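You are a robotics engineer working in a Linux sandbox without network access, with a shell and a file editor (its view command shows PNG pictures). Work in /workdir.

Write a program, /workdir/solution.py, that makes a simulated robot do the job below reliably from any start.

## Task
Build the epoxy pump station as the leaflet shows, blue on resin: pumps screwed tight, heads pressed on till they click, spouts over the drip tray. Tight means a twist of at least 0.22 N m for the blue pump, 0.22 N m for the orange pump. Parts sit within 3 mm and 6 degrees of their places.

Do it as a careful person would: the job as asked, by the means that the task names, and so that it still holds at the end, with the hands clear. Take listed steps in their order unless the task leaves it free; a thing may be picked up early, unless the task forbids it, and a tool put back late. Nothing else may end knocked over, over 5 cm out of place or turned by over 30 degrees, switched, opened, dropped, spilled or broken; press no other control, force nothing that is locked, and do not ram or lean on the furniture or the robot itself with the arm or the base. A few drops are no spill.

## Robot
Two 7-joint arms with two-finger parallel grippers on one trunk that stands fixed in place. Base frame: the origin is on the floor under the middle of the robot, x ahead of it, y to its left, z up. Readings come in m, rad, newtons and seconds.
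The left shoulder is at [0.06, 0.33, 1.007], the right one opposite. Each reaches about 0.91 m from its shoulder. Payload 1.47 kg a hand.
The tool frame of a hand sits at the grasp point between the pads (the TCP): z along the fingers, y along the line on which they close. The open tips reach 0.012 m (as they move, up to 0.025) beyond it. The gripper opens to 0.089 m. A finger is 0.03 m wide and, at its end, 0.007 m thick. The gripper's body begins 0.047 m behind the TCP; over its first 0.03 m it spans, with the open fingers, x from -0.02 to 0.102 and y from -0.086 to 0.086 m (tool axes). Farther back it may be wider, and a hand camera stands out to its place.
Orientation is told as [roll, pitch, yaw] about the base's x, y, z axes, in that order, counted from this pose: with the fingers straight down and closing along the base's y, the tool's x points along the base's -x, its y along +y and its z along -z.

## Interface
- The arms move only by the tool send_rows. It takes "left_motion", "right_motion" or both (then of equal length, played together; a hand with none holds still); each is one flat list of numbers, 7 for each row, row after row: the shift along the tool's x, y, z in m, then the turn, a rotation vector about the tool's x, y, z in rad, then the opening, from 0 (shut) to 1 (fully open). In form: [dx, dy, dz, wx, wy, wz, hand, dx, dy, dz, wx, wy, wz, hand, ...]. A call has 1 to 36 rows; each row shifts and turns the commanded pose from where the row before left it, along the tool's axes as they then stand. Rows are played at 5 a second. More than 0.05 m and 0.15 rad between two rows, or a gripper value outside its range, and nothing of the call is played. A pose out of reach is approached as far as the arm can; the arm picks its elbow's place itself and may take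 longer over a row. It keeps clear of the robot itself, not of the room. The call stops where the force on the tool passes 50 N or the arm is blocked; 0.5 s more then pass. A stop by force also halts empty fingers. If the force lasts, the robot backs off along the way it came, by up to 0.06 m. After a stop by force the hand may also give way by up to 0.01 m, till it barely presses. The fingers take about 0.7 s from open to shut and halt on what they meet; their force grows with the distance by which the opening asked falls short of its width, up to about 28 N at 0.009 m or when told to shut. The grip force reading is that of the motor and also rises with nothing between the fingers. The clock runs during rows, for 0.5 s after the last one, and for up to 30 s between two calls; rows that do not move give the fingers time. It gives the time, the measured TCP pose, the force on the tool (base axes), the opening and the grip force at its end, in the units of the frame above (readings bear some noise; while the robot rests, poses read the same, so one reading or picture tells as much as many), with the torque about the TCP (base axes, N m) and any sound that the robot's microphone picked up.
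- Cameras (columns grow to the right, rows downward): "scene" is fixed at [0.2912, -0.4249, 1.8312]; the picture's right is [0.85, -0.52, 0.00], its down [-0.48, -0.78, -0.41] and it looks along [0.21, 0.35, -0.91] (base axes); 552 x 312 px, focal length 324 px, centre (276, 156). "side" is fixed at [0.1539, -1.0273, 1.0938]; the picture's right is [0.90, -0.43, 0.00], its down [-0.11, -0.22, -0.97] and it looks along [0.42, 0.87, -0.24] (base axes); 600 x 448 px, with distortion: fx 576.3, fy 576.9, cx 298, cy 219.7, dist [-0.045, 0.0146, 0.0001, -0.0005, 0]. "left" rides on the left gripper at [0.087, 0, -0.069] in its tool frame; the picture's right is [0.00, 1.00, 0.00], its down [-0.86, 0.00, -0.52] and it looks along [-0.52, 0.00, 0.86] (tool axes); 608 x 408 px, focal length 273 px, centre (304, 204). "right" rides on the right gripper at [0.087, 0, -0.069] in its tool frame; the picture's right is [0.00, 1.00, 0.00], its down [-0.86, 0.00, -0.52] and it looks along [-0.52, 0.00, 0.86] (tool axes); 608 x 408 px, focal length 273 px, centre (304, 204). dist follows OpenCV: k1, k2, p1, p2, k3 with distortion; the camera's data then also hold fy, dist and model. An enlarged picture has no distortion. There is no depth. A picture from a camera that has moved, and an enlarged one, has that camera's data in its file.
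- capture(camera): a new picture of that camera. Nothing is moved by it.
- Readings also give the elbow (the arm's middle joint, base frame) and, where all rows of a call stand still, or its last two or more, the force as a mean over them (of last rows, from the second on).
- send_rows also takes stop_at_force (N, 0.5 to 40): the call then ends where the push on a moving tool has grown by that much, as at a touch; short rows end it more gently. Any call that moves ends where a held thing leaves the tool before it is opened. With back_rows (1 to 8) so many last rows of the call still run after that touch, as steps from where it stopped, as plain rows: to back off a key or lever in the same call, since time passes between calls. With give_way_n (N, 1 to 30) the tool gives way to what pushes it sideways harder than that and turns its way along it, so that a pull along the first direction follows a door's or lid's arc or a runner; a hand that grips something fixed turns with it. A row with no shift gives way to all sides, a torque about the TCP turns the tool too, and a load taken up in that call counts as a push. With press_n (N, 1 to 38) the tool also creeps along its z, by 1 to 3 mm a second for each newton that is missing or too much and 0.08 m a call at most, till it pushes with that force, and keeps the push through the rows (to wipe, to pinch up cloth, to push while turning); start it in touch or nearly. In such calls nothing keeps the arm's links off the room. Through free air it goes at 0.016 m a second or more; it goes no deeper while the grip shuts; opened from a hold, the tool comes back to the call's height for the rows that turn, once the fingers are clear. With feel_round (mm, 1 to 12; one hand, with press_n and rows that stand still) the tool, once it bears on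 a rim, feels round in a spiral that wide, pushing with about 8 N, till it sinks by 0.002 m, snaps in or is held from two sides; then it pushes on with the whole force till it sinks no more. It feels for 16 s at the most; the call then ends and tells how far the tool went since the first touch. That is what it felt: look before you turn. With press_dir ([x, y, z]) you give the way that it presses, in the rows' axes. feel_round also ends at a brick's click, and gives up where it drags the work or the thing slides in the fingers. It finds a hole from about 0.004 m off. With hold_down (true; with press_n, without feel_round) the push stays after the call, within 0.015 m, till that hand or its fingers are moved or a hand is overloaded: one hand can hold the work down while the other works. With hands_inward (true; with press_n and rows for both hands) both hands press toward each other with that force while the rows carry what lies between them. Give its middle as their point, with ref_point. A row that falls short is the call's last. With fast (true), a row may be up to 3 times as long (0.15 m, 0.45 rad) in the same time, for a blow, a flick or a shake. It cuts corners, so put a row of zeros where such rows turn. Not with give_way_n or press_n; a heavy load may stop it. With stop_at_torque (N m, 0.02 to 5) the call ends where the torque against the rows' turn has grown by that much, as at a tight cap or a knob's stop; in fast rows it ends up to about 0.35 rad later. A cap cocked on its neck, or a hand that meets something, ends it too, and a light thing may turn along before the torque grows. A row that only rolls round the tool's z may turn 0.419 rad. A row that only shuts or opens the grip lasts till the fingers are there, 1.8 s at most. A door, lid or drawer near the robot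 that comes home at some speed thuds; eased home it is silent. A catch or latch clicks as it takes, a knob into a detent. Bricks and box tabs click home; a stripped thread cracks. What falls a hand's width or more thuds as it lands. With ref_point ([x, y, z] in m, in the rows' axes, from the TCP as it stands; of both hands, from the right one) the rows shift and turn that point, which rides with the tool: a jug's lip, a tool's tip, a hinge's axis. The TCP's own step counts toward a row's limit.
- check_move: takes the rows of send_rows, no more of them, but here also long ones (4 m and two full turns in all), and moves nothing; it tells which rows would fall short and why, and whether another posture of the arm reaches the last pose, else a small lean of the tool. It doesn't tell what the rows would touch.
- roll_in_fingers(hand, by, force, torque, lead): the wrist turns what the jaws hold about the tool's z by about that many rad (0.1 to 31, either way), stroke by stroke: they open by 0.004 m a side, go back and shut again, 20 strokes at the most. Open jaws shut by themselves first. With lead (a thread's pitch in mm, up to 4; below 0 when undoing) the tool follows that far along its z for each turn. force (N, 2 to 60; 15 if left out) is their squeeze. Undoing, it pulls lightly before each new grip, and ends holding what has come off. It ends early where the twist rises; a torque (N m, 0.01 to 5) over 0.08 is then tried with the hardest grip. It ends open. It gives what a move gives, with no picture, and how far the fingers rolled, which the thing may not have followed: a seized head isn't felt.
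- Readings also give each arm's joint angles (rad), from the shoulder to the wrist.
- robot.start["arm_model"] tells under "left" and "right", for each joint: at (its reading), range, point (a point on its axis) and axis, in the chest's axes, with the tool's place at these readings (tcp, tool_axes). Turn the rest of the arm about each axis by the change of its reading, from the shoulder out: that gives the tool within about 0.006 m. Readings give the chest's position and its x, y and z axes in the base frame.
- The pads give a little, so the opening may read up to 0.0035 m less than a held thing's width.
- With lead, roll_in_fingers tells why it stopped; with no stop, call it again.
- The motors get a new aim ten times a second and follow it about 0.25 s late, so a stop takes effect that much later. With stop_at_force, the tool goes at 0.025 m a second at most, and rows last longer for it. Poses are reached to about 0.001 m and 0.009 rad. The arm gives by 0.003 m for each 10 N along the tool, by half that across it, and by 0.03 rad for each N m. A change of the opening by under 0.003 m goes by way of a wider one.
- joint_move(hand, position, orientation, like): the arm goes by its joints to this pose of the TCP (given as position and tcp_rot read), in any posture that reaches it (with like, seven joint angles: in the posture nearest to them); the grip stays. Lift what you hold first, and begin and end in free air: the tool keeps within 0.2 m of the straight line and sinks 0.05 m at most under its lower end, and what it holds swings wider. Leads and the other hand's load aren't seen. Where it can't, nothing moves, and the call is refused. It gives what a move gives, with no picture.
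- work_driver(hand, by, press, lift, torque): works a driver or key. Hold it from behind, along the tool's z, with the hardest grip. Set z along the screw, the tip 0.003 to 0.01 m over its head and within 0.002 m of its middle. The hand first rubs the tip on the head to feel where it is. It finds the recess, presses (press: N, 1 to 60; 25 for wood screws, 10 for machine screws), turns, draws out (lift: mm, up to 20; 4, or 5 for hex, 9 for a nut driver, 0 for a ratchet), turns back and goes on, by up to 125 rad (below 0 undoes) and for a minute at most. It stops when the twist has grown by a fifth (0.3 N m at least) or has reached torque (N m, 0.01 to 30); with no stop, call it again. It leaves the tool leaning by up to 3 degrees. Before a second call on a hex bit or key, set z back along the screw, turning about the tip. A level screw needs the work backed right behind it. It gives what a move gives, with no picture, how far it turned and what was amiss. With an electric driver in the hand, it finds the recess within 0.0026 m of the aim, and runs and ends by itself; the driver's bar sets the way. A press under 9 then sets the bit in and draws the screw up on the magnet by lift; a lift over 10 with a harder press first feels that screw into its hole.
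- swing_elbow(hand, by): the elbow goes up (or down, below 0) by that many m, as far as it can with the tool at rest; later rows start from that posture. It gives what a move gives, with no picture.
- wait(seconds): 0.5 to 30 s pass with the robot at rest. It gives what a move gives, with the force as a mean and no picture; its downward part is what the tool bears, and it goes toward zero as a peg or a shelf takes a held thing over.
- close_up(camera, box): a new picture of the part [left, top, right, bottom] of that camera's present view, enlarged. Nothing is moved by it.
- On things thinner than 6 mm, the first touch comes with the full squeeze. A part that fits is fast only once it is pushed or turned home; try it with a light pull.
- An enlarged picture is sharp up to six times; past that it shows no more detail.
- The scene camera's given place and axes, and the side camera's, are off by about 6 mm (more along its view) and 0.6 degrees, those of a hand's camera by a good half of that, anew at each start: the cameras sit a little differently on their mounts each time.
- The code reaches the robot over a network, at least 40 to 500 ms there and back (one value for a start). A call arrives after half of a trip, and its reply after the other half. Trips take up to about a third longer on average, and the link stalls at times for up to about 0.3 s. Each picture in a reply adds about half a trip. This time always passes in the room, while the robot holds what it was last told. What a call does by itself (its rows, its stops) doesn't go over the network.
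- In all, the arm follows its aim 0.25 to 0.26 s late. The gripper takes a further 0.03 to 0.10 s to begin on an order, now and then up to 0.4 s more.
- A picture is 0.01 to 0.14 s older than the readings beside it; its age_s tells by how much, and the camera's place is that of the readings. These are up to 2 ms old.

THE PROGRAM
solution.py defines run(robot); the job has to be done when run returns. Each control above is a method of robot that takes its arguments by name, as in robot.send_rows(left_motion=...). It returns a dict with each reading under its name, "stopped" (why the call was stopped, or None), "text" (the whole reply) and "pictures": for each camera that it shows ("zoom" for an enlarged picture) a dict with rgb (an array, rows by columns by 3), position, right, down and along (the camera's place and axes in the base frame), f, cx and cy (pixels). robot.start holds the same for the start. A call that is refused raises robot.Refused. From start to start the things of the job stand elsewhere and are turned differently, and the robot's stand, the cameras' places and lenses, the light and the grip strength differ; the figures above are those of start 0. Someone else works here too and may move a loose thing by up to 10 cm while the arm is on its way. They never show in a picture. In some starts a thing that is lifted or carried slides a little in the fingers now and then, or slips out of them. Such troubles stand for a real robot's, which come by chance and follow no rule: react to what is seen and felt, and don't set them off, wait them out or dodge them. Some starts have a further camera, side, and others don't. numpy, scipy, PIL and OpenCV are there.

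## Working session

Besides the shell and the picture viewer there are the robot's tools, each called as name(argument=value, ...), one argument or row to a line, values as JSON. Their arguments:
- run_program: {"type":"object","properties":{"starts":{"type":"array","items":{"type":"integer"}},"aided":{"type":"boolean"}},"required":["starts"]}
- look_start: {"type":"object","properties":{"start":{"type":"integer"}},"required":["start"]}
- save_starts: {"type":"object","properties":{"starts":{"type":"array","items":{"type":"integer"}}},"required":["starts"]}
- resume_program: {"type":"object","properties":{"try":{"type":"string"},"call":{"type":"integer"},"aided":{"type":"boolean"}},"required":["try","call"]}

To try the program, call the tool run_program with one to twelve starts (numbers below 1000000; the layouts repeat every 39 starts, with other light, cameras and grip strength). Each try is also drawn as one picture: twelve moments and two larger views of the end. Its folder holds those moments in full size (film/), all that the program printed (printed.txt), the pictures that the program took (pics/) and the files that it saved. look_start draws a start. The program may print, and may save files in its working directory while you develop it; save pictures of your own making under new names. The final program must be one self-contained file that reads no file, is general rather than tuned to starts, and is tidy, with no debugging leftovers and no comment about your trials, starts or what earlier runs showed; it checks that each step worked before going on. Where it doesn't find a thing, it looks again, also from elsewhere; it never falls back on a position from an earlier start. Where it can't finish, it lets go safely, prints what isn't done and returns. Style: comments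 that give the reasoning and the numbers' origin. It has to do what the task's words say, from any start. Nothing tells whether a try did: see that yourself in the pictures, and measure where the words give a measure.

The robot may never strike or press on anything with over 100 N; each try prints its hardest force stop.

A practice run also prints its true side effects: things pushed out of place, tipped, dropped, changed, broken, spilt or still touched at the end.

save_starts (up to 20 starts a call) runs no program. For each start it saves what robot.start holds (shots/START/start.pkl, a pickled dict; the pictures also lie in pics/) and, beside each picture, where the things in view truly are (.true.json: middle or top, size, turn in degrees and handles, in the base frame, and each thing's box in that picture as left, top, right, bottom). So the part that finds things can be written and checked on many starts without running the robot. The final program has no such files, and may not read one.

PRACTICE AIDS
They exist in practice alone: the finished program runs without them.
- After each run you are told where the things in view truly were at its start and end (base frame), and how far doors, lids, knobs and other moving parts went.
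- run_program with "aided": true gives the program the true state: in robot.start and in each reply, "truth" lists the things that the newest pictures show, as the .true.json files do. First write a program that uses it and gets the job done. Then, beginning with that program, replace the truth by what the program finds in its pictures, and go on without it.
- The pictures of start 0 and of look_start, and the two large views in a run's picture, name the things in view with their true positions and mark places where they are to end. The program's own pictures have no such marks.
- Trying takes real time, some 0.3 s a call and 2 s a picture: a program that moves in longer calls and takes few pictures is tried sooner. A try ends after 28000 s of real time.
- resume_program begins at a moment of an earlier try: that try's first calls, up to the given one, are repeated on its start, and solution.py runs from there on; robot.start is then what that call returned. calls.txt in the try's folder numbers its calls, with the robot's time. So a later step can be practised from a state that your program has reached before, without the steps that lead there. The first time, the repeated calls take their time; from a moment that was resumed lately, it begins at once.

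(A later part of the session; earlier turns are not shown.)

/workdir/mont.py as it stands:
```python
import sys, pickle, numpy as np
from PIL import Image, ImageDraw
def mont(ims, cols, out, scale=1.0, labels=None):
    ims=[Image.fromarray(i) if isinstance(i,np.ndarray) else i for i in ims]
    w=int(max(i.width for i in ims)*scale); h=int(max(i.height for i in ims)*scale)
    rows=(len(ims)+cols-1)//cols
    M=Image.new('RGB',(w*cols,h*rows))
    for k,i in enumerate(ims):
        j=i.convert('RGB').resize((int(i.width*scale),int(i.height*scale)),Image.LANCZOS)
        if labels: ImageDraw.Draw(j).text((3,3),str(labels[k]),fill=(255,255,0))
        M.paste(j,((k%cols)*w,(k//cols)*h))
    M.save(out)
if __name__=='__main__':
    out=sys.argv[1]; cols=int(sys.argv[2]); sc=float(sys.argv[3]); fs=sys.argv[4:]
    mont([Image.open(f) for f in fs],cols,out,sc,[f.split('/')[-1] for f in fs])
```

run_program(
  starts=[7,8,9,10,11,12,13,14,15,16,17,18],
  aided=true,
)

```text
start 7: the program ran to its end; ended at 181 s after 90 calls; force stops 0; side effects: none; picture: runs/017_start7/film.png
truly, at the start (base frame, m): pump stand middle [0.538, -0.099, 0.761], turned -16.0 degrees; steel drip tray middle [0.379, 0.203, 0.752], turned -100.0 degrees; resin dispenser bottle middle [0.555, 0.122, 0.805], turned 163.0 degrees; dip tube middle [0.498, -0.42, 0.807], turned -96.0 degrees; hardener dispenser bottle middle [0.457, 0.314, 0.801], turned 80.0 degrees; dip tube middle [0.567, -0.427, 0.807], turned -96.0 degrees; blue pump middle [0.65, -0.342, 0.771], turned 86.0 degrees; blue pump head middle [0.648, -0.437, 0.752], turned 0.0 degrees; orange pump middle [0.366, -0.033, 0.771], turned -49.0 degrees; orange pump head middle [0.428, -0.48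, 0.752], turned 148.0 degrees; bottle tray middle [0.462, 0.188, 0.746], turned -100.0 degrees; pump tray middle [0.473, -0.367, 0.76], turned -96.0 degrees; red plug middle [0.49, 0.37, 0.747], turned -90.0 degrees; pump station leaflet middle [0.792, -0.084, 0.873], turned -87.0 degrees; red lead middle [0.386, 0.403, 0.743]; red plug middle [0.49, 0.436, 0.747], turned -90.0 degrees
truly, at the end (base frame, m): pump stand middle [0.538, -0.099, 0.761], turned -16.0 degrees; steel drip tray middle [0.379, 0.203, 0.752], turned -100.0 degrees; resin dispenser bottle middle [0.555, 0.122, 0.805], turned 163.0 degrees; dip tube middle [0.498, -0.42, 0.807], turned -96.0 degrees; hardener dispenser bottle middle [0.457, 0.314, 0.801], turned 80.0 degrees; dip tube middle [0.567, -0.427, 0.807], turned -96.0 degrees; blue pump middle [0.65, -0.342, 0.771], turned 86.0 degrees; blue pump head middle [0.648, -0.437, 0.752], turned 0.0 degrees; orange pump middle [0.366, -0.033, 0.771], turned -49.0 degrees; orange pump head middle [0.428, -0.48, 0.752], turned 148.0 degrees; yellow lead middle [0.386, 0.551, 0.743]; yellow plug middle [0.49, 0.584, 0.747], turned -90.0 degrees; yellow plug middle [0.49, 0.518, 0.747], turned -90.0 degrees; red lead middle [0.386, 0.403, 0.743]; red plug middle [0.49, 0.436, 0.747], turned -90.0 degrees; pump tray middle [0.473, -0.367, 0.76], turned -96.0 degrees
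5 -0.49  0.94] slack 0.114 err [0.1 3.1 1.3] [8.2 1.  1.2] q [-1.94  0.87  1.61  2.24 -0.64  0.64 -0.55] None
right [ 0.44 -0.5   0.98] slack 0.190 err [-1.6 -0.  -1.7] [-7.   5.  -1.4] q [-2.51  0.36  2.21  2.2  -0.32  1.18  0.94] None
right [ 0.45 -0.47  0.98] slack 0.190 err [-0.1  1.3 -0.2] [2.  5.  4.4] q [-2.2   0.54  2.02  2.18 -0.51  1.25 -0.25] None
                                                                                                                                                                                                                                                                                                                                                                                                                                                                                                                                                                                                                                                                                                                                                                                                                                                                                                                                                                                                                                                                                                                                                                                                                                                                                                                                                                                                                                                                                                                                                                                                                                                                                                                                                                                                                                                                                                                                                                                                                                                                                                                       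                                                             
time 181.0 real 205.38511538505554 42

start 8: the program ran to its end; ended at 168 s after 90 calls; force stops 0; side effects: none; picture: runs/017_start8/film.png
truly, at the start (base frame, m): pump stand middle [0.639, -0.141, 0.761], turned 112.0 degrees; steel drip tray middle [0.524, 0.172, 0.752], turned 37.0 degrees; resin dispenser bottle middle [0.466, -0.123, 0.801], turned -24.0 degrees; dip tube middle [0.62, -0.467, 0.807], turned -90.0 degrees; hardener dispenser bottle middle [0.681, 0.206, 0.805], turned -155.0 degrees; dip tube middle [0.69, -0.467, 0.807], turned -90.0 degrees; blue pump middle [0.473, -0.429, 0.775], turned 73.0 degrees; blue pump head middle [0.467, -0.261, 0.752], turned -87.0 degrees; orange pump middle [0.553, -0.475, 0.775], turned -93.0 degrees; orange pump head middle [0.631, -0.354, 0.756], turned 177.0 degrees; pump tray middle [0.59, -0.417, 0.76], turned -90.0 degrees; bottle tray middle [0.584, 0.151, 0.746], turned -78.0 degrees
truly, at the end (base frame, m): pump stand middle [0.639, -0.141, 0.761], turned 112.0 degrees; steel drip tray middle [0.524, 0.172, 0.752], turned 37.0 degrees; resin dispenser bottle middle [0.466, -0.123, 0.801], turned -24.0 degrees; dip tube middle [0.62, -0.467, 0.807], turned -90.0 degrees; hardener dispenser bottle middle [0.681, 0.206, 0.805], turned -155.0 degrees; dip tube middle [0.69, -0.467, 0.807], turned -90.0 degrees; blue pump middle [0.473, -0.429, 0.775], turned 73.0 degrees; blue pump head middle [0.467, -0.261, 0.752], turned -87.0 degrees; orange pump middle [0.553, -0.475, 0.775], turned -93.0 degrees; orange pump head middle [0.631, -0.354, 0.756], turned 177.0 degrees; yellow lead middle [0.486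, 0.501, 0.743]
25  0.98] slack 0.190 err [-1.7 -1.5 -0.1] [ 0.   2.  -4.7] q [ 0.24 -0.16 -0.04  2.17 -0.    1.13 -0.67] None
right [ 0.55 -0.28  0.94] slack 0.115 err [-1.   0.8  0.1] [-0.9  2.   1.3] q [-0.03 -0.07  0.29  2.33 -0.79  0.7   1.57] None
right [ 0.54 -0.42  0.94] slack 0.115 err [0.4 1.  0. ] [ 2.8 -2.   0.3] q [ 1.   -0.28 -1.29  2.35  0.42  0.57 -1.31] None
                                                                                                                                                                                                                                                                                                                                                                                                                                                                                                                                                                                                                                                                                                                                                                                                                                                                                                                                                                                                                                                                                                                                                                                                                                                                                                                                                                                                                                                                                                                                                                                                                                                                                                                                                                                                                                                                                                                                                                                                                                                                                                      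                                                                              
time 168.1 real 206.4099826812744 42

start 9: the program ran to its end; ended at 163 s after 90 calls; force stops 0; side effects: none; picture: runs/017_start9/film.png
truly, at the start (base frame, m): pump stand middle [0.557, -0.104, 0.761], turned -95.0 degrees; steel drip tray middle [0.557, 0.154, 0.752], turned 0.0 degrees; resin dispenser bottle middle [0.418, -0.111, 0.801], turned 75.0 degrees; dip tube middle [0.582, -0.389, 0.807], turned -89.0 degrees; hardener dispenser bottle middle [0.548, 0.251, 0.805], turned -112.0 degrees; dip tube middle [0.652, -0.389, 0.807], turned -89.0 degrees; blue pump middle [0.691, -0.152, 0.771], turned 0.0 degrees; blue pump head middle [0.362, -0.207, 0.752], turned -12.0 degrees; orange pump middle [0.512, -0.407, 0.775], turned -169.0 degrees; orange pump head middle [0.53, -0.573, 0.752], turned 86.0 degrees; bottle tray middle [0.556, 0.208, 0.746], turned -80.0 degrees; pump tray middle [0.552, -0.34, 0.76], turned -89.0 degrees; red plug middle [0.54, 0.37, 0.747], turned -90.0 degrees; thumb nut middle [0.65, -0.545, 0.75], turned -90.0 degrees; red lead middle [0.436, 0.403, 0.743]; thumb nut middle [0.71, -0.545, 0.75], turned -90.0 degrees
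truly, at the end (base frame, m): pump stand middle [0.557, -0.104, 0.761], turned -95.0 degrees; steel drip tray middle [0.557, 0.154, 0.752], turned 0.0 degrees; resin dispenser bottle middle [0.418, -0.111, 0.801], turned 75.0 degrees; dip tube middle [0.582, -0.389, 0.807], turned -89.0 degrees; hardener dispenser bottle middle [0.548, 0.251, 0.805], turned -112.0 degrees; dip tube middle [0.652, -0.389, 0.807], turned -89.0 degrees; blue pump middle [0.691, -0.152, 0.771], turned 0.0 degrees; blue pump head middle [0.362, -0.207, 0.752], turned -12.0 degrees; orange pump middle [0.512, -0.407, 0.775], turned -169.0 degrees; orange pump head middle [0.53, -0.573, 0.752], turned 86.0 degrees; red lead middle [0.436, 0.403, 0.743]
0.98] slack 0.165 err [ 0.9  0.3 -0.8] [-2.   2.  -2.8] q [-1.96  0.57  2.5   2.41 -0.35  1.22 -0.35] None
right [ 0.54 -0.59  0.98] slack 0.123 err [-0.2 -0.1 -0.8] [-9.  -3.  -0.6] q [-2.72 -0.47  2.01  1.67  0.44  1.29  0.38] None
right [ 0.55 -0.57  0.98] slack 0.123 err [-0.4  0.7  2.7] [-2.   3.   1.2] q [-2.75 -0.39  2.14  1.7   0.35  1.24 -0.92] None
                                                                                                                                                                                                                                                                                                                                                                                                                                                                                                                                                                                                                                                                                                                                                                                                                                                                                                                                                                                                                                                                                                                                                                                                                                                                                                                                               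                                                                                                                                                                                                                                                                                                                                                                                                                                                                                                                                                                                                                                                                                                                                                                                                                                     
time 163.3 real 188.33066368103027 42

start 10: the program ran to its end; ended at 170 s after 90 calls; force stops 0; side effects: none; picture: runs/017_start10/film.png
truly, at the start (base frame, m): pump stand middle [0.6, -0.098, 0.761], turned 5.0 degrees; steel drip tray middle [0.568, 0.16, 0.752], turned 177.0 degrees; resin dispenser bottle middle [0.709, -0.259, 0.801], turned 56.0 degrees; dip tube middle [0.665, -0.46, 0.807], turned -90.0 degrees; hardener dispenser bottle middle [0.608, 0.056, 0.805], turned -94.0 degrees; dip tube middle [0.735, -0.46, 0.807], turned -90.0 degrees; blue pump middle [0.638, -0.394, 0.775], turned -166.0 degrees; blue pump head middle [0.501, -0.243, 0.752], turned -9.0 degrees; orange pump middle [0.617, -0.228, 0.771], turned 37.0 degrees; orange pump head middle [0.561, -0.477, 0.756], turned -105.0 degrees; bottle tray middle [0.608, 0.117, 0.746], turned -89.0 degrees; red lead middle [0.536, 0.353, 0.743]; red plug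 middle [0.64, 0.32, 0.747], turned -90.0 degrees; red plug middle [0.64, 0.386, 0.747], turned -90.0 degrees
truly, at the end (base frame, m): pump stand middle [0.6, -0.098, 0.761], turned 5.0 degrees; steel drip tray middle [0.568, 0.16, 0.752], turned 177.0 degrees; resin dispenser bottle middle [0.709, -0.259, 0.801], turned 56.0 degrees; dip tube middle [0.665, -0.46, 0.807], turned -90.0 degrees; hardener dispenser bottle middle [0.608, 0.056, 0.805], turned -94.0 degrees; dip tube middle [0.735, -0.46, 0.807], turned -90.0 degrees; blue pump middle [0.638, -0.394, 0.775], turned -166.0 degrees; blue pump head middle [0.501, -0.243, 0.752], turned -9.0 degrees; orange pump middle [0.617, -0.228, 0.771], turned 37.0 degrees; orange pump head middle [0.561, -0.477, 0.756], turned -105.0 degrees; yellow lead middle [0.536, 0.501, 0.743]
0.23  0.98] slack 0.188 err [-1.1  0.4  0.2] [ 2.  -5.   5.2] q [ 0.38 -0.02 -0.16  2.03 -0.01  1.14 -0.67] None
right [ 0.57 -0.49  0.98] slack 0.131 err [-0.3 -1.  -1.6] [ 7.  -2.  -4.8] q [ 0.15  0.24 -0.51  1.74  0.13  1.2   0.58] None
right [ 0.58 -0.47  0.98] slack 0.131 err [1.1 0.5 0.4] [-7. -2.  1.] q [ 0.04  0.22 -0.34  1.74  0.07  1.19 -0.73] None
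                                                                                                                                                                                                                                                                                                                                                                                                                                                                                                                                                                                                                                                                                                                                                                                                                                                                                                                                                                                                                                                                                                                                                                                                                                                                                                                                                                                                                                                                                                                                                                                                                                                                                                                                                                                                                                                                                                                                                                                                                                                                                                                                                                                    
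time 170.3 real 199.55159521102905 42

start 11: the program ran to its end; ended at 167 s after 90 calls; force stops 0; side effects: none; picture: runs/017_start11/film.png
truly, at the start (base frame, m): pump stand middle [0.595, -0.094, 0.761], turned 84.0 degrees; steel drip tray middle [0.493, 0.238, 0.752], turned -174.0 degrees; resin dispenser bottle middle [0.664, 0.157, 0.805], turned 155.0 degrees; dip tube middle [0.587, -0.402, 0.807], turned -90.0 degrees; hardener dispenser bottle middle [0.656, 0.253, 0.805], turned -65.0 degrees; dip tube middle [0.657, -0.403, 0.807], turned -90.0 degrees; blue pump middle [0.734, -0.147, 0.771], turned -35.0 degrees; blue pump head middle [0.454, -0.141, 0.752], turned 28.0 degrees; orange pump middle [0.818, -0.466, 0.771], turned 140.0 degrees; orange pump head middle [0.68, -0.282, 0.756], turned 145.0 degrees; bottle tray middle [0.559, 0.185, 0.746], turned -85.0 degrees; pump tray middle [0.557, -0.352, 0.76], turned -90.0 degrees; red lead middle [0.486, 0.403, 0.743]; red plug middle [0.59, 0.37, 0.747], turned -90.0 degrees; red plug middle [0.59, 0.436, 0.747], turned -90.0 degrees
truly, at the end (base frame, m): pump stand middle [0.595, -0.094, 0.761], turned 84.0 degrees; steel drip tray middle [0.493, 0.238, 0.752], turned -174.0 degrees; resin dispenser bottle middle [0.664, 0.157, 0.805], turned 155.0 degrees; dip tube middle [0.587, -0.402, 0.807], turned -90.0 degrees; hardener dispenser bottle middle [0.656, 0.253, 0.805], turned -65.0 degrees; dip tube middle [0.657, -0.403, 0.807], turned -90.0 degrees; blue pump middle [0.734, -0.147, 0.771], turned -35.0 degrees; blue pump head middle [0.454, -0.141, 0.752], turned 28.0 degrees; orange pump middle [0.818, -0.466, 0.771], turned 140.0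 degrees; orange pump head middle [0.68, -0.282, 0.756], turned 145.0 degrees; yellow lead middle [0.486, 0.551, 0.743]; red lead middle [0.486, 0.403, 0.743]
12  0.98] slack 0.189 err [-1.4  2.6 -0.8] [2.  2.  2.7] q [-0.01 -0.07  0.47  2.07  0.04  1.14 -0.71] None
right [ 0.59 -0.22  0.94] slack 0.114 err [-1.4 -1.2 -0.4] [ 0.6  4.  -0.9] q [-0.18  0.1   0.55  2.14 -0.86  0.74  1.58] None
right [ 0.6  -0.36  0.94] slack 0.114 err [ 0.6  1.7 -1.4] [-4.4  4.   0.6] q [-0.35  0.08  0.16  2.15  0.78  0.7  -1.53] None
                                                                                                                                                                                                                                                                                                                                                                                                                                                                                                                                                                                                                                                                                                                                                                                                                                                                                                                                                                                                                                                                                                                                                                                                                                                                                                                                                                                                                                                                                                                                                                                                                                                                                                                                                                                                                                                                                                                                                       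                                                                                                                                                                                                                             
time 166.6 real 201.9100317955017 42

start 12: the program ran to its end; ended at 204 s after 90 calls; force stops 0; side effects: none; picture: runs/017_start12/film.png
truly, at the start (base frame, m): pump stand middle [0.699, -0.003, 0.761], turned 70.0 degrees; steel drip tray middle [0.61, 0.292, 0.752], turned 60.0 degrees; resin dispenser bottle middle [0.524, 0.126, 0.801], turned -85.0 degrees; dip tube middle [0.665, -0.31, 0.807], turned -90.0 degrees; hardener dispenser bottle middle [0.721, 0.292, 0.805], turned -146.0 degrees; dip tube middle [0.735, -0.31, 0.807], turned -90.0 degrees; blue pump middle [0.494, -0.023, 0.771], turned -52.0 degrees; blue pump head middle [0.785, -0.219, 0.752], turned -41.0 degrees; orange pump middle [0.616, -0.414, 0.771], turned -176.0 degrees; orange pump head middle [0.492, -0.105, 0.752], turned 180.0 degrees; bottle tray middle [0.617, 0.291, 0.746], turned -89.0 degrees
truly, at the end (base frame, m): pump stand middle [0.699, -0.003, 0.761], turned 70.0 degrees; steel drip tray middle [0.61, 0.292, 0.752], turned 60.0 degrees; resin dispenser bottle middle [0.524, 0.126, 0.801], turned -85.0 degrees; dip tube middle [0.665, -0.31, 0.807], turned -90.0 degrees; hardener dispenser bottle middle [0.721, 0.292, 0.805], turned -146.0 degrees; dip tube middle [0.735, -0.31, 0.807], turned -90.0 degrees; blue pump middle [0.494, -0.023, 0.771], turned -52.0 degrees; blue pump head middle [0.785, -0.219, 0.752], turned -41.0 degrees; orange pump middle [0.616, -0.414, 0.771], turned -176.0 degrees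; orange pump head middle [0.492, -0.105, 0.752], turned 180.0 degrees; red lead middle [0.536, 0.503, 0.743]; yellow lead middle [0.536, 0.651, 0.743]
0.3   0.94] slack 0.127 err [ 0.1  0.2 -1.3] [ 3.2  5.  -4.7] q [-0.97  0.72  1.1   1.75 -0.24  0.64 -0.8 ] None
right [ 0.51 -0.11  0.98] slack 0.161 err [ 1.4 -2.5  0.2] [-9.   2.  -0.2] q [-0.42  0.18  0.95  1.86 -0.17  1.18  0.8 ] None
right [ 0.5  -0.09  0.98] slack 0.161 err [0.2 0.7 0.6] [2.  2.  4.6] q [-0.61  0.26  1.22  1.88 -0.26  1.18 -0.48] None
                                                                                                                                                                                                                                                                                                                                                                                                                                                                                                                                                                                                                                                                                                                                                                                                                                                                                                                                                                                                                                                                                                                                                                                                                                                                                                                                                                                                                                                                                                                                                                                                                                                                                                                                                                                                                                                                                                                                                               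                                                                                                                                                                                                                     
time 203.9 real 226.79909014701843 42

start 13: the program ran to its end; ended at 186 s after 90 calls; force stops 0; side effects: none; picture: runs/017_start13/film.png
truly, at the start (base frame, m): pump stand middle [0.608, -0.101, 0.761], turned -71.0 degrees; steel drip tray middle [0.452, 0.141, 0.752], turned -85.0 degrees; resin dispenser bottle middle [0.549, 0.195, 0.805], turned 15.0 degrees; dip tube middle [0.568, -0.402, 0.807], turned -89.0 degrees; hardener dispenser bottle middle [0.637, 0.156, 0.805], turned -83.0 degrees; dip tube middle [0.638, -0.402, 0.807], turned -89.0 degrees; blue pump middle [0.437, -0.097, 0.771], turned 93.0 degrees; blue pump head middle [0.634, -0.483, 0.752], turned 75.0 degrees; orange pump middle [0.743, -0.468, 0.771], turned -96.0 degrees; orange pump head middle [0.677, -0.288, 0.756], turned 142.0 degrees; pump tray middle [0.538, -0.353, 0.76], turned -89.0 degrees; bottle tray middle [0.537, 0.148, 0.746], turned -85.0 degrees; pump station leaflet middle [0.84, -0.126, 0.873], turned -93.0 degrees; red plug middle [0.54, 0.37, 0.747], turned -90.0 degrees; thumb nut middle [0.65, -0.545, 0.75], turned -90.0 degrees; red lead middle [0.436, 0.403, 0.743]
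truly, at the end (base frame, m): pump stand middle [0.608, -0.101, 0.761], turned -71.0 degrees; steel drip tray middle [0.452, 0.141, 0.752], turned -85.0 degrees; resin dispenser bottle middle [0.549, 0.195, 0.805], turned 15.0 degrees; dip tube middle [0.568, -0.402, 0.807], turned -89.0 degrees; hardener dispenser bottle middle [0.637, 0.156, 0.805], turned -83.0 degrees; dip tube middle [0.638, -0.402, 0.807], turned -89.0 degrees; blue pump middle [0.437, -0.097, 0.771], turned 93.0 degrees; blue pump head middle [0.634, -0.483, 0.752], turned 75.0 degrees; orange pump middle [0.743, -0.468, 0.771], turned -96.0 degrees; orange pump head middle [0.677, -0.288, 0.756], turned 142.0 degrees; yellow lead middle [0.436, 0.551, 0.743]; red lead middle [0.436, 0.403, 0.743]; yellow plug middle [0.54, 0.584, 0.747], turned -90.0 degrees; yellow plug middle [0.54, 0.518, 0.747], turned -90.0 degrees; red plug middle [0.54, 0.436, 0.747], turned -90.0 degrees
0.94] slack 0.114 err [ 0.7  1.  -0.4] [-4.5 -3.   0.7] q [ 0.21 -0.   -0.75  2.24  0.8   0.7  -1.55] None
right [ 0.59 -0.22  0.94] slack 0.114 err [ 0.7  1.5 -0.5] [ 4.4 -3.   3.8] q [-0.09  0.07  0.43  2.16 -0.83  0.72  1.56] None
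right [ 0.6  -0.36  0.94] slack 0.114 err [ 0.3 -1.2  1.4] [-0.7 -1.  -6.3] q [-0.2   0.07  0.01  2.17  0.8   0.7  -1.54] None
                                                                                                                                                                                                                                                                                                                                                                                                                                                                                                                                                                                                                                                                                                                                                                                                                                                                                                                                                                                                                                                                                                                                                                                                                                                                                                                                                                                                                                                                                                                                                                                                                                                                                                                                                                                                                                                                                                                                                                                                                                                                                                                                                                                    
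time 186.3 real 208.36236834526062 42

start 14: the program ran to its end; ended at 165 s after 90 calls; force stops 0; side effects: none; picture: runs/017_start14/film.png
truly, at the start (base frame, m): pump stand middle [0.419, 0.046, 0.761], turned 7.0 degrees; steel drip tray middle [0.426, 0.331, 0.752], turned -93.0 degrees; resin dispenser bottle middle [0.512, 0.379, 0.805], turned -43.0 degrees; dip tube middle [0.515, -0.26, 0.807], turned -90.0 degrees; hardener dispenser bottle middle [0.583, 0.151, 0.801], turned -110.0 degrees; dip tube middle [0.585, -0.26, 0.807], turned -90.0 degrees; blue pump middle [0.571, -0.059, 0.771], turned 172.0 degrees; blue pump head middle [0.351, -0.136, 0.756], turned -169.0 degrees; orange pump middle [0.526, -0.403, 0.771], turned -111.0 degrees; orange pump head middle [0.427, -0.426, 0.752], turned -104.0 degrees; pump tray middle [0.485, -0.21, 0.76], turned -90.0 degrees; bottle tray middle [0.511, 0.327, 0.746], turned -93.0 degrees; thumb nut middle [0.6, -0.395, 0.75], turned -90.0 degrees; thumb nut middle [0.66, -0.395, 0.75], turned -90.0 degrees; thumb nut middle [0.72, -0.395, 0.75], turned -90.0 degrees; support bridge middle [0.665, -0.46, 0.761], turned -90.0 degrees
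truly, at the end (base frame, m): pump stand middle [0.419, 0.046, 0.761], turned 7.0 degrees; steel drip tray middle [0.426, 0.331, 0.752], turned -93.0 degrees; resin dispenser bottle middle [0.512, 0.379, 0.805], turned -43.0 degrees; dip tube middle [0.515, -0.26, 0.807], turned -90.0 degrees; hardener dispenser bottle middle [0.583, 0.151, 0.801], turned -110.0 degrees; dip tube middle [0.585, -0.26, 0.807], turned -90.0 degrees; blue pump middle [0.571, -0.059, 0.771], turned 172.0 degrees; blue pump head middle [0.351, -0.136, 0.756], turned -169.0 degrees; orange pump middle [0.526, -0.403, 0.771], turned -111.0 degrees; orange pump head middle [0.427, -0.426, 0.752], turned -104.0 degrees; red lead middle [0.386, 0.553, 0.743]; yellow lead middle [0.386, 0.701, 0.743]; red plug middle [0.49, 0.586, 0.747], turned -90.0 degrees; red plug middle [0.49, 0.52, 0.747], turned -90.0 degrees; yellow plug middle [0.489, 0.668, 0.747], turned -90.0 degrees; spinner motor middle [0.605, -0.571, 0.788], turned -90.0 degrees
 0.98] slack 0.187 err [-1.2  0.7  0.9] [-2.  -2.  -3.6] q [-1.48  0.62  2.27  2.34 -0.49  1.26 -0.24] None
right [ 0.44 -0.44  0.98] slack 0.189 err [ 0.3 -0.9  1.4] [-0.  -5.  -4.3] q [-2.29  0.5   2.15  2.25 -0.44  1.23  1.04] None
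right [ 0.44 -0.42  0.98] slack 0.189 err [-1.1 -0.9  0.2] [-0.   2.   5.6] q [-2.    0.75  2.04  2.23 -0.67  1.36 -0.09] None
                                                                                                                                                                                                                                                                                                                                                                                                                                                                                                                                                                                                                                                                                                                                                                                                                                                                                                                                                                                                                                                                                                                                                                                                                                                                                                                                                                                                                                                                                                                                                                                                                                                                                                                                                                                                                                                                                                                                                                                                                                                                                                                                                                                    
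time 165.1 real 200.7456932067871 42

start 15: the program ran to its end; ended at 172 s after 90 calls; force stops 0; side effects: none; picture: runs/017_start15/film.png
truly, at the start (base frame, m): pump stand middle [0.609, 0.029, 0.761], turned -163.0 degrees; steel drip tray middle [0.489, 0.301, 0.752], turned -101.0 degrees; resin dispenser bottle middle [0.674, 0.287, 0.805], turned -30.0 degrees; dip tube middle [0.645, -0.319, 0.807], turned -89.0 degrees; hardener dispenser bottle middle [0.572, 0.335, 0.805], turned -175.0 degrees; dip tube middle [0.715, -0.318, 0.807], turned -89.0 degrees; blue pump middle [0.507, -0.414, 0.771], turned 110.0 degrees; blue pump head middle [0.672, -0.124, 0.752], turned 97.0 degrees; orange pump middle [0.472, -0.123, 0.771], turned -35.0 degrees; orange pump head middle [0.567, -0.219, 0.756], turned 123.0 degrees; bottle tray middle [0.572, 0.284, 0.746], turned -101.0 degrees; pump tray middle [0.615, -0.27, 0.76], turned -89.0 degrees; red plug middle [0.59, 0.47, 0.747], turned -90.0 degrees; red lead middle [0.486, 0.503, 0.743]
truly, at the end (base frame, m): pump stand middle [0.609, 0.029, 0.761], turned -163.0 degrees; steel drip tray middle [0.489, 0.301, 0.752], turned -101.0 degrees; resin dispenser bottle middle [0.674, 0.287, 0.805], turned -30.0 degrees; dip tube middle [0.645, -0.319, 0.807], turned -89.0 degrees; hardener dispenser bottle middle [0.572, 0.335, 0.805], turned -175.0 degrees; dip tube middle [0.715, -0.318, 0.807], turned -89.0 degrees; blue pump middle [0.507, -0.414, 0.771], turned 110.0 degrees; blue pump head middle [0.672, -0.124, 0.752], turned 97.0 degrees; orange pump middle [0.472, -0.123, 0.771], turned -35.0 degrees; orange pump head middle [0.567, -0.219, 0.756],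 turned 123.0 degrees; red lead middle [0.486, 0.503, 0.743]; yellow lead middle [0.486, 0.651, 0.743]
2  0.94] slack 0.115 err [-0.1  1.5 -0.9] [4.7 5.  3.4] q [-0.34  0.16  0.42  2.07  0.71  0.68 -1.46] None
right [ 0.58 -0.23  0.98] slack 0.133 err [-0.9 -1.   0.9] [-5.  -0.   4.1] q [-0.12  0.22  0.36  1.75 -0.08  1.19  0.74] None
right [ 0.58 -0.2   0.98] slack 0.133 err [-0.6  0.  -0.6] [ 0.   2.  -1.1] q [-0.2   0.22  0.48  1.75 -0.11  1.19 -0.6 ] None
                                                                                                                                                                                                                                                                                                                                                                                                                                                                                                                                                                                                                                                                                                                                                                                                                                                                                                                                                                                                                                                                                                                                                                                                                                                                                                                                                                                                                                                                                                                                                                                                                                                                                                                                                                                                                                                                                                                                                                                                                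                                                                                                                                                                    
time 172.3 real 200.73582124710083 42

start 16: the program ran to its end; ended at 186 s after 90 calls; force stops 0; side effects: none; picture: runs/017_start16/film.png
truly, at the start (base frame, m): pump stand middle [0.65, 0.026, 0.761], turned -98.0 degrees; steel drip tray middle [0.573, 0.217, 0.752], turned -175.0 degrees; resin dispenser bottle middle [0.66, 0.411, 0.801], turned -110.0 degrees; dip tube middle [0.623, -0.297, 0.807], turned -91.0 degrees; hardener dispenser bottle middle [0.471, 0.099, 0.801], turned -159.0 degrees; dip tube middle [0.693, -0.299, 0.807], turned -91.0 degrees; blue pump middle [0.482, -0.279, 0.775], turned 115.0 degrees; blue pump head middle [0.45, -0.19, 0.756], turned -123.0 degrees; orange pump middle [0.518, -0.11, 0.771], turned -2.0 degrees; orange pump head middle [0.48, -0.003, 0.752], turned -155.0 degrees; pump tray middle [0.594, -0.247, 0.76], turned -91.0 degrees; bottle tray middle [0.585, 0.26, 0.746], turned -90.0 degrees
truly, at the end (base frame, m): pump stand middle [0.65, 0.026, 0.761], turned -98.0 degrees; steel drip tray middle [0.573, 0.217, 0.752], turned -175.0 degrees; resin dispenser bottle middle [0.66, 0.411, 0.801], turned -110.0 degrees; dip tube middle [0.623, -0.297, 0.807], turned -91.0 degrees; hardener dispenser bottle middle [0.471, 0.099, 0.801], turned -159.0 degrees; dip tube middle [0.693, -0.299, 0.807], turned -91.0 degrees; blue pump middle [0.482, -0.279, 0.775], turned 115.0 degrees; blue pump head middle [0.45, -0.19, 0.756], turned -123.0 degrees; orange pump middle [0.518, -0.11, 0.771], turned -2.0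 degrees; orange pump head middle [0.48, -0.003, 0.752], turned -155.0 degrees; red lead middle [0.486, 0.503, 0.743]; yellow lead middle [0.486, 0.651, 0.743]
7  0.98] slack 0.190 err [-0.1  0.1  0.1] [-0.   3.   0.1] q [ 0.13 -0.15  0.23  2.16  0.04  1.12 -0.71] None
right [ 0.5  -0.    0.98] slack 0.120 err [ 0.2  0.3 -0.5] [-4.  -2.   4.1] q [ 0.33  0.27  0.36  1.68 -0.1   1.22  0.75] None
right [0.48 0.02 0.98] slack 0.120 err [-0.2  0.1 -0.2] [ 0.   2.  -7.1] q [ 0.17  0.29  0.59  1.68 -0.17  1.22 -0.57] None
                                                                                                                                                                                                                                                                                                                                                                                                                                                                                                                                                                                                                                                                                                                                                                                                                                                                                                                                                                                                                                                                                                                                                                                                                                                                                                                                                                                                                                                                                                                                                                                                                                                                                                                                                                                                                                                                                                                                                       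                                                                                                                                                                                                                             
time 186.1 real 204.44506406784058 42

start 17: the program ran to its end; ended at 199 s after 90 calls; force stops 0; side effects: none; picture: runs/017_start17/film.png
truly, at the start (base frame, m): pump stand middle [0.693, -0.102, 0.761], turned 83.0 degrees; steel drip tray middle [0.555, 0.148, 0.752], turned -84.0 degrees; resin dispenser bottle middle [0.721, 0.126, 0.805], turned -24.0 degrees; dip tube middle [0.665, -0.41, 0.807], turned -90.0 degrees; hardener dispenser bottle middle [0.635, 0.159, 0.805], turned 162.0 degrees; dip tube middle [0.735, -0.41, 0.807], turned -90.0 degrees; blue pump middle [0.758, -0.358, 0.775], turned -58.0 degrees; blue pump head middle [0.636, -0.537, 0.752], turned -98.0 degrees; orange pump middle [0.552, -0.099, 0.771], turned 63.0 degrees; orange pump head middle [0.51, -0.194, 0.752], turned -150.0 degrees; bottle tray middle [0.639, 0.156, 0.746], turned -84.0 degrees; red plug middle [0.64, 0.37, 0.747], turned -90.0 degrees; red lead middle [0.536, 0.403, 0.743]; red plug middle [0.64, 0.436, 0.747], turned -90.0 degrees; pump tray middle [0.635, -0.36, 0.76], turned -90.0 degrees; yellow plug middle [0.64, 0.518, 0.747], turned -90.0 degrees
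truly, at the end (base frame, m): pump stand middle [0.693, -0.102, 0.761], turned 83.0 degrees; steel drip tray middle [0.555, 0.148, 0.752], turned -84.0 degrees; resin dispenser bottle middle [0.721, 0.126, 0.805], turned -24.0 degrees; dip tube middle [0.665, -0.41, 0.807], turned -90.0 degrees; hardener dispenser bottle middle [0.635, 0.159, 0.805], turned 162.0 degrees; dip tube middle [0.735, -0.41, 0.807], turned -90.0 degrees; blue pump middle [0.758, -0.358, 0.775], turned -58.0 degrees; blue pump head middle [0.636, -0.537, 0.752], turned -98.0 degrees; orange pump middle [0.552, -0.099, 0.771], turned 63.0 degrees; orange pump head middle [0.51, -0.194, 0.752], turned -150.0 degrees; yellow lead middle [0.536, 0.551, 0.743]
0.94] slack 0.114 err [ 0.1 -0.4 -0. ] [-3.2  2.   0.3] q [-0.22  0.05 -0.4   2.19  0.83  0.72 -1.56] None
right [ 0.53 -0.2   0.98] slack 0.176 err [-0.1 -1.3  1.4] [-2.   0.  -1.9] q [ 0.02  0.05  0.25  1.95 -0.01  1.14  0.69] None
right [ 0.52 -0.18  0.98] slack 0.176 err [-0.8  0.6 -0.8] [ 2.  -4.  -0.1] q [ 0.03  0.04  0.29  1.95 -0.02  1.15 -0.66] None
                                                                                                                                                                                                                                                                                                                                                                                                                                                                                                                                                                                                                                                                                                                                                                                                                                                                                                                                                                                                                                                                                                                                                                                                                                                                                                                                            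                                                                                                                                                                                                                                                                                                                                                                                                                                                                                                                                                                                                                                                                                                                                                                                                                                        
time 198.6 real 214.86292815208435 42

start 18: the program ran to its end; ended at 178 s after 90 calls; force stops 0; side effects: none; picture: runs/017_start18/film.png
truly, at the start (base frame, m): pump stand middle [0.551, -0.139, 0.761], turned 7.0 degrees; steel drip tray middle [0.614, 0.214, 0.752], turned 81.0 degrees; resin dispenser bottle middle [0.446, 0.03, 0.801], turned -176.0 degrees; dip tube middle [0.538, -0.393, 0.807], turned -90.0 degrees; hardener dispenser bottle middle [0.664, -0.006, 0.801], turned 90.0 degrees; dip tube middle [0.608, -0.393, 0.807], turned -90.0 degrees; blue pump middle [0.409, -0.307, 0.775], turned 18.0 degrees; blue pump head middle [0.511, -0.508, 0.752], turned -105.0 degrees; orange pump middle [0.39, -0.194, 0.771], turned 146.0 degrees; orange pump head middle [0.789, -0.437, 0.752], turned -133.0 degrees; pump tray middle [0.508, -0.343, 0.76], turned -90.0 degrees; bottle tray middle [0.541, 0.211, 0.746], turned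 -95.0 degrees
truly, at the end (base frame, m): pump stand middle [0.551, -0.139, 0.761], turned 7.0 degrees; steel drip tray middle [0.614, 0.214, 0.752], turned 81.0 degrees; resin dispenser bottle middle [0.446, 0.03, 0.801], turned -176.0 degrees; dip tube middle [0.538, -0.393, 0.807], turned -90.0 degrees; hardener dispenser bottle middle [0.664, -0.006, 0.801], turned 90.0 degrees; dip tube middle [0.608, -0.393, 0.807], turned -90.0 degrees; blue pump middle [0.409, -0.307, 0.775], turned 18.0 degrees; blue pump head middle [0.511, -0.508, 0.752], turned -105.0 degrees; orange pump middle [0.39, -0.194, 0.771], turned 146.0 degrees; orange pump head middle [0.789, -0.437, 0.752], turned -133.0 degrees; yellow lead middle [0.436, 0.551, 0.743]; red lead middle [0.436, 0.403, 0.743]; yellow plug middle [0.54, 0.584, 0.747], turned -90.0 degrees; yellow plug middle [0.54, 0.518, 0.747], turned -90.0 degrees; red plug middle [0.54, 0.436, 0.747], turned -90.0 degrees
 -0.5   0.98] slack 0.163 err [ 1.1 -0.2  0.3] [-2.  -2.  -0.5] q [-1.41  0.21  1.14  1.88 -0.21  1.18 -0.52] None
right [ 0.72 -0.35  0.94] slack 0.127 err [1.2 0.1 0.6] [-3.6  2.   2.4] q [-0.4   0.5   0.6   1.66 -1.01  0.93  1.53] None
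right [ 0.69 -0.5   0.94] slack 0.127 err [-1.4 -0.8  0.5] [0.3 9.  3.8] q [-1.36  0.95  1.31  1.72 -0.64  0.73 -0.56] None
                                                                                                                                                                                                                                                                                                                                                                                                                                                                                                                                                                                                                                                                                                                                                                                                                                                                                                                                                                                                                                                                                                                                                                                                                                                                                                                                                                                                                                                                                                                                                                                                                                                                                                                                                                                                                                                                                                                                                                                                                                                                                                                                                                                    
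time 178.3 real 209.843665599823 42
```

```bash
cd /workdir; mkdir -p data; for i in $(seq 0 18); do cp $(ls runs/01[567]_start$i/data.pkl) data/$i.pkl; done; python3 -c "
import pickle,glob
from mont import mont
ims=[];lab=[]
for i in range(1,19):
    d=pickle.load(open(f'data/{i}.pkl','rb'))
    for side in('left','right'):
        P=[c for c in d['pics'] if c['tag']==('survey',2,1) and c['side']==side]
        ims.append(P[0]['rgb'][:290]); lab.append(f'{i}{side[0]}')
mont(ims,5,'tmp/m.png',0.55,lab)
"
```

```text
(no output)
```

View /workdir/tmp/m.png

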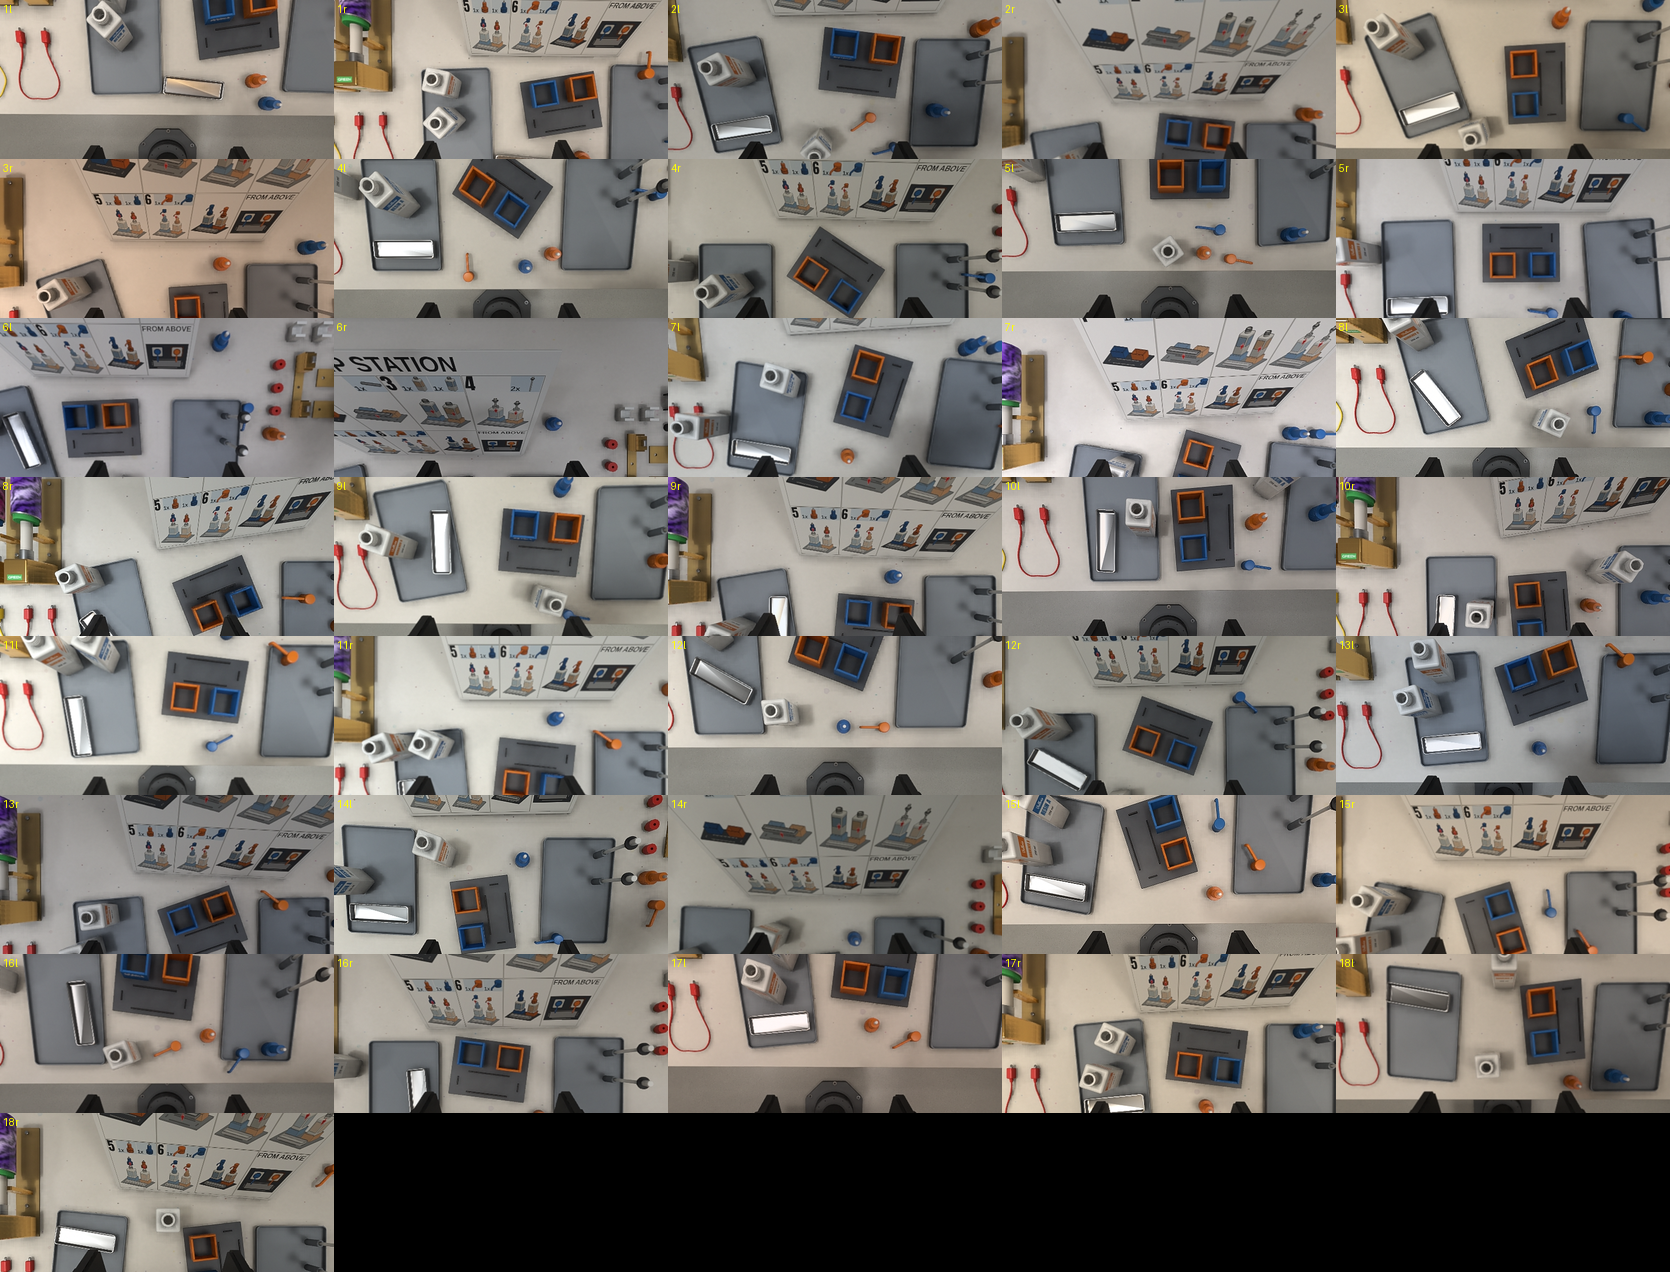

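```bash
cd /workdir; python3 -c "
import pickle,glob
from mont import mont
ims=[];lab=[]
for i,key,k in [(3,'steel',0),(12,'steel',1),(18,'steel',0),(2,'resin',0),(11,'hard',1),(5,'resin',1)]:
    d=pickle.load(open(f'data/{i}.pkl','rb'))
    P=[c for c in d['pics'] if c['tag'][0]=='part' and key in c['tag'][1]]
    ims.append(P[k]['rgb']); lab.append(f'{i}')
mont(ims,3,'tmp/m.png',0.9,lab)
d=pickle.load(open('runs/004_start0/geo.pkl','rb')); print(type(d), list(d.keys()) if isinstance(d,dict) else len(d))
d=pickle.load(open('runs/005_start0/grip.pkl','rb')); print(type(d), list(d.keys()) if isinstance(d,dict) else len(d))
"
```

```text
<class 'list'> 20
<class 'list'> 4
```

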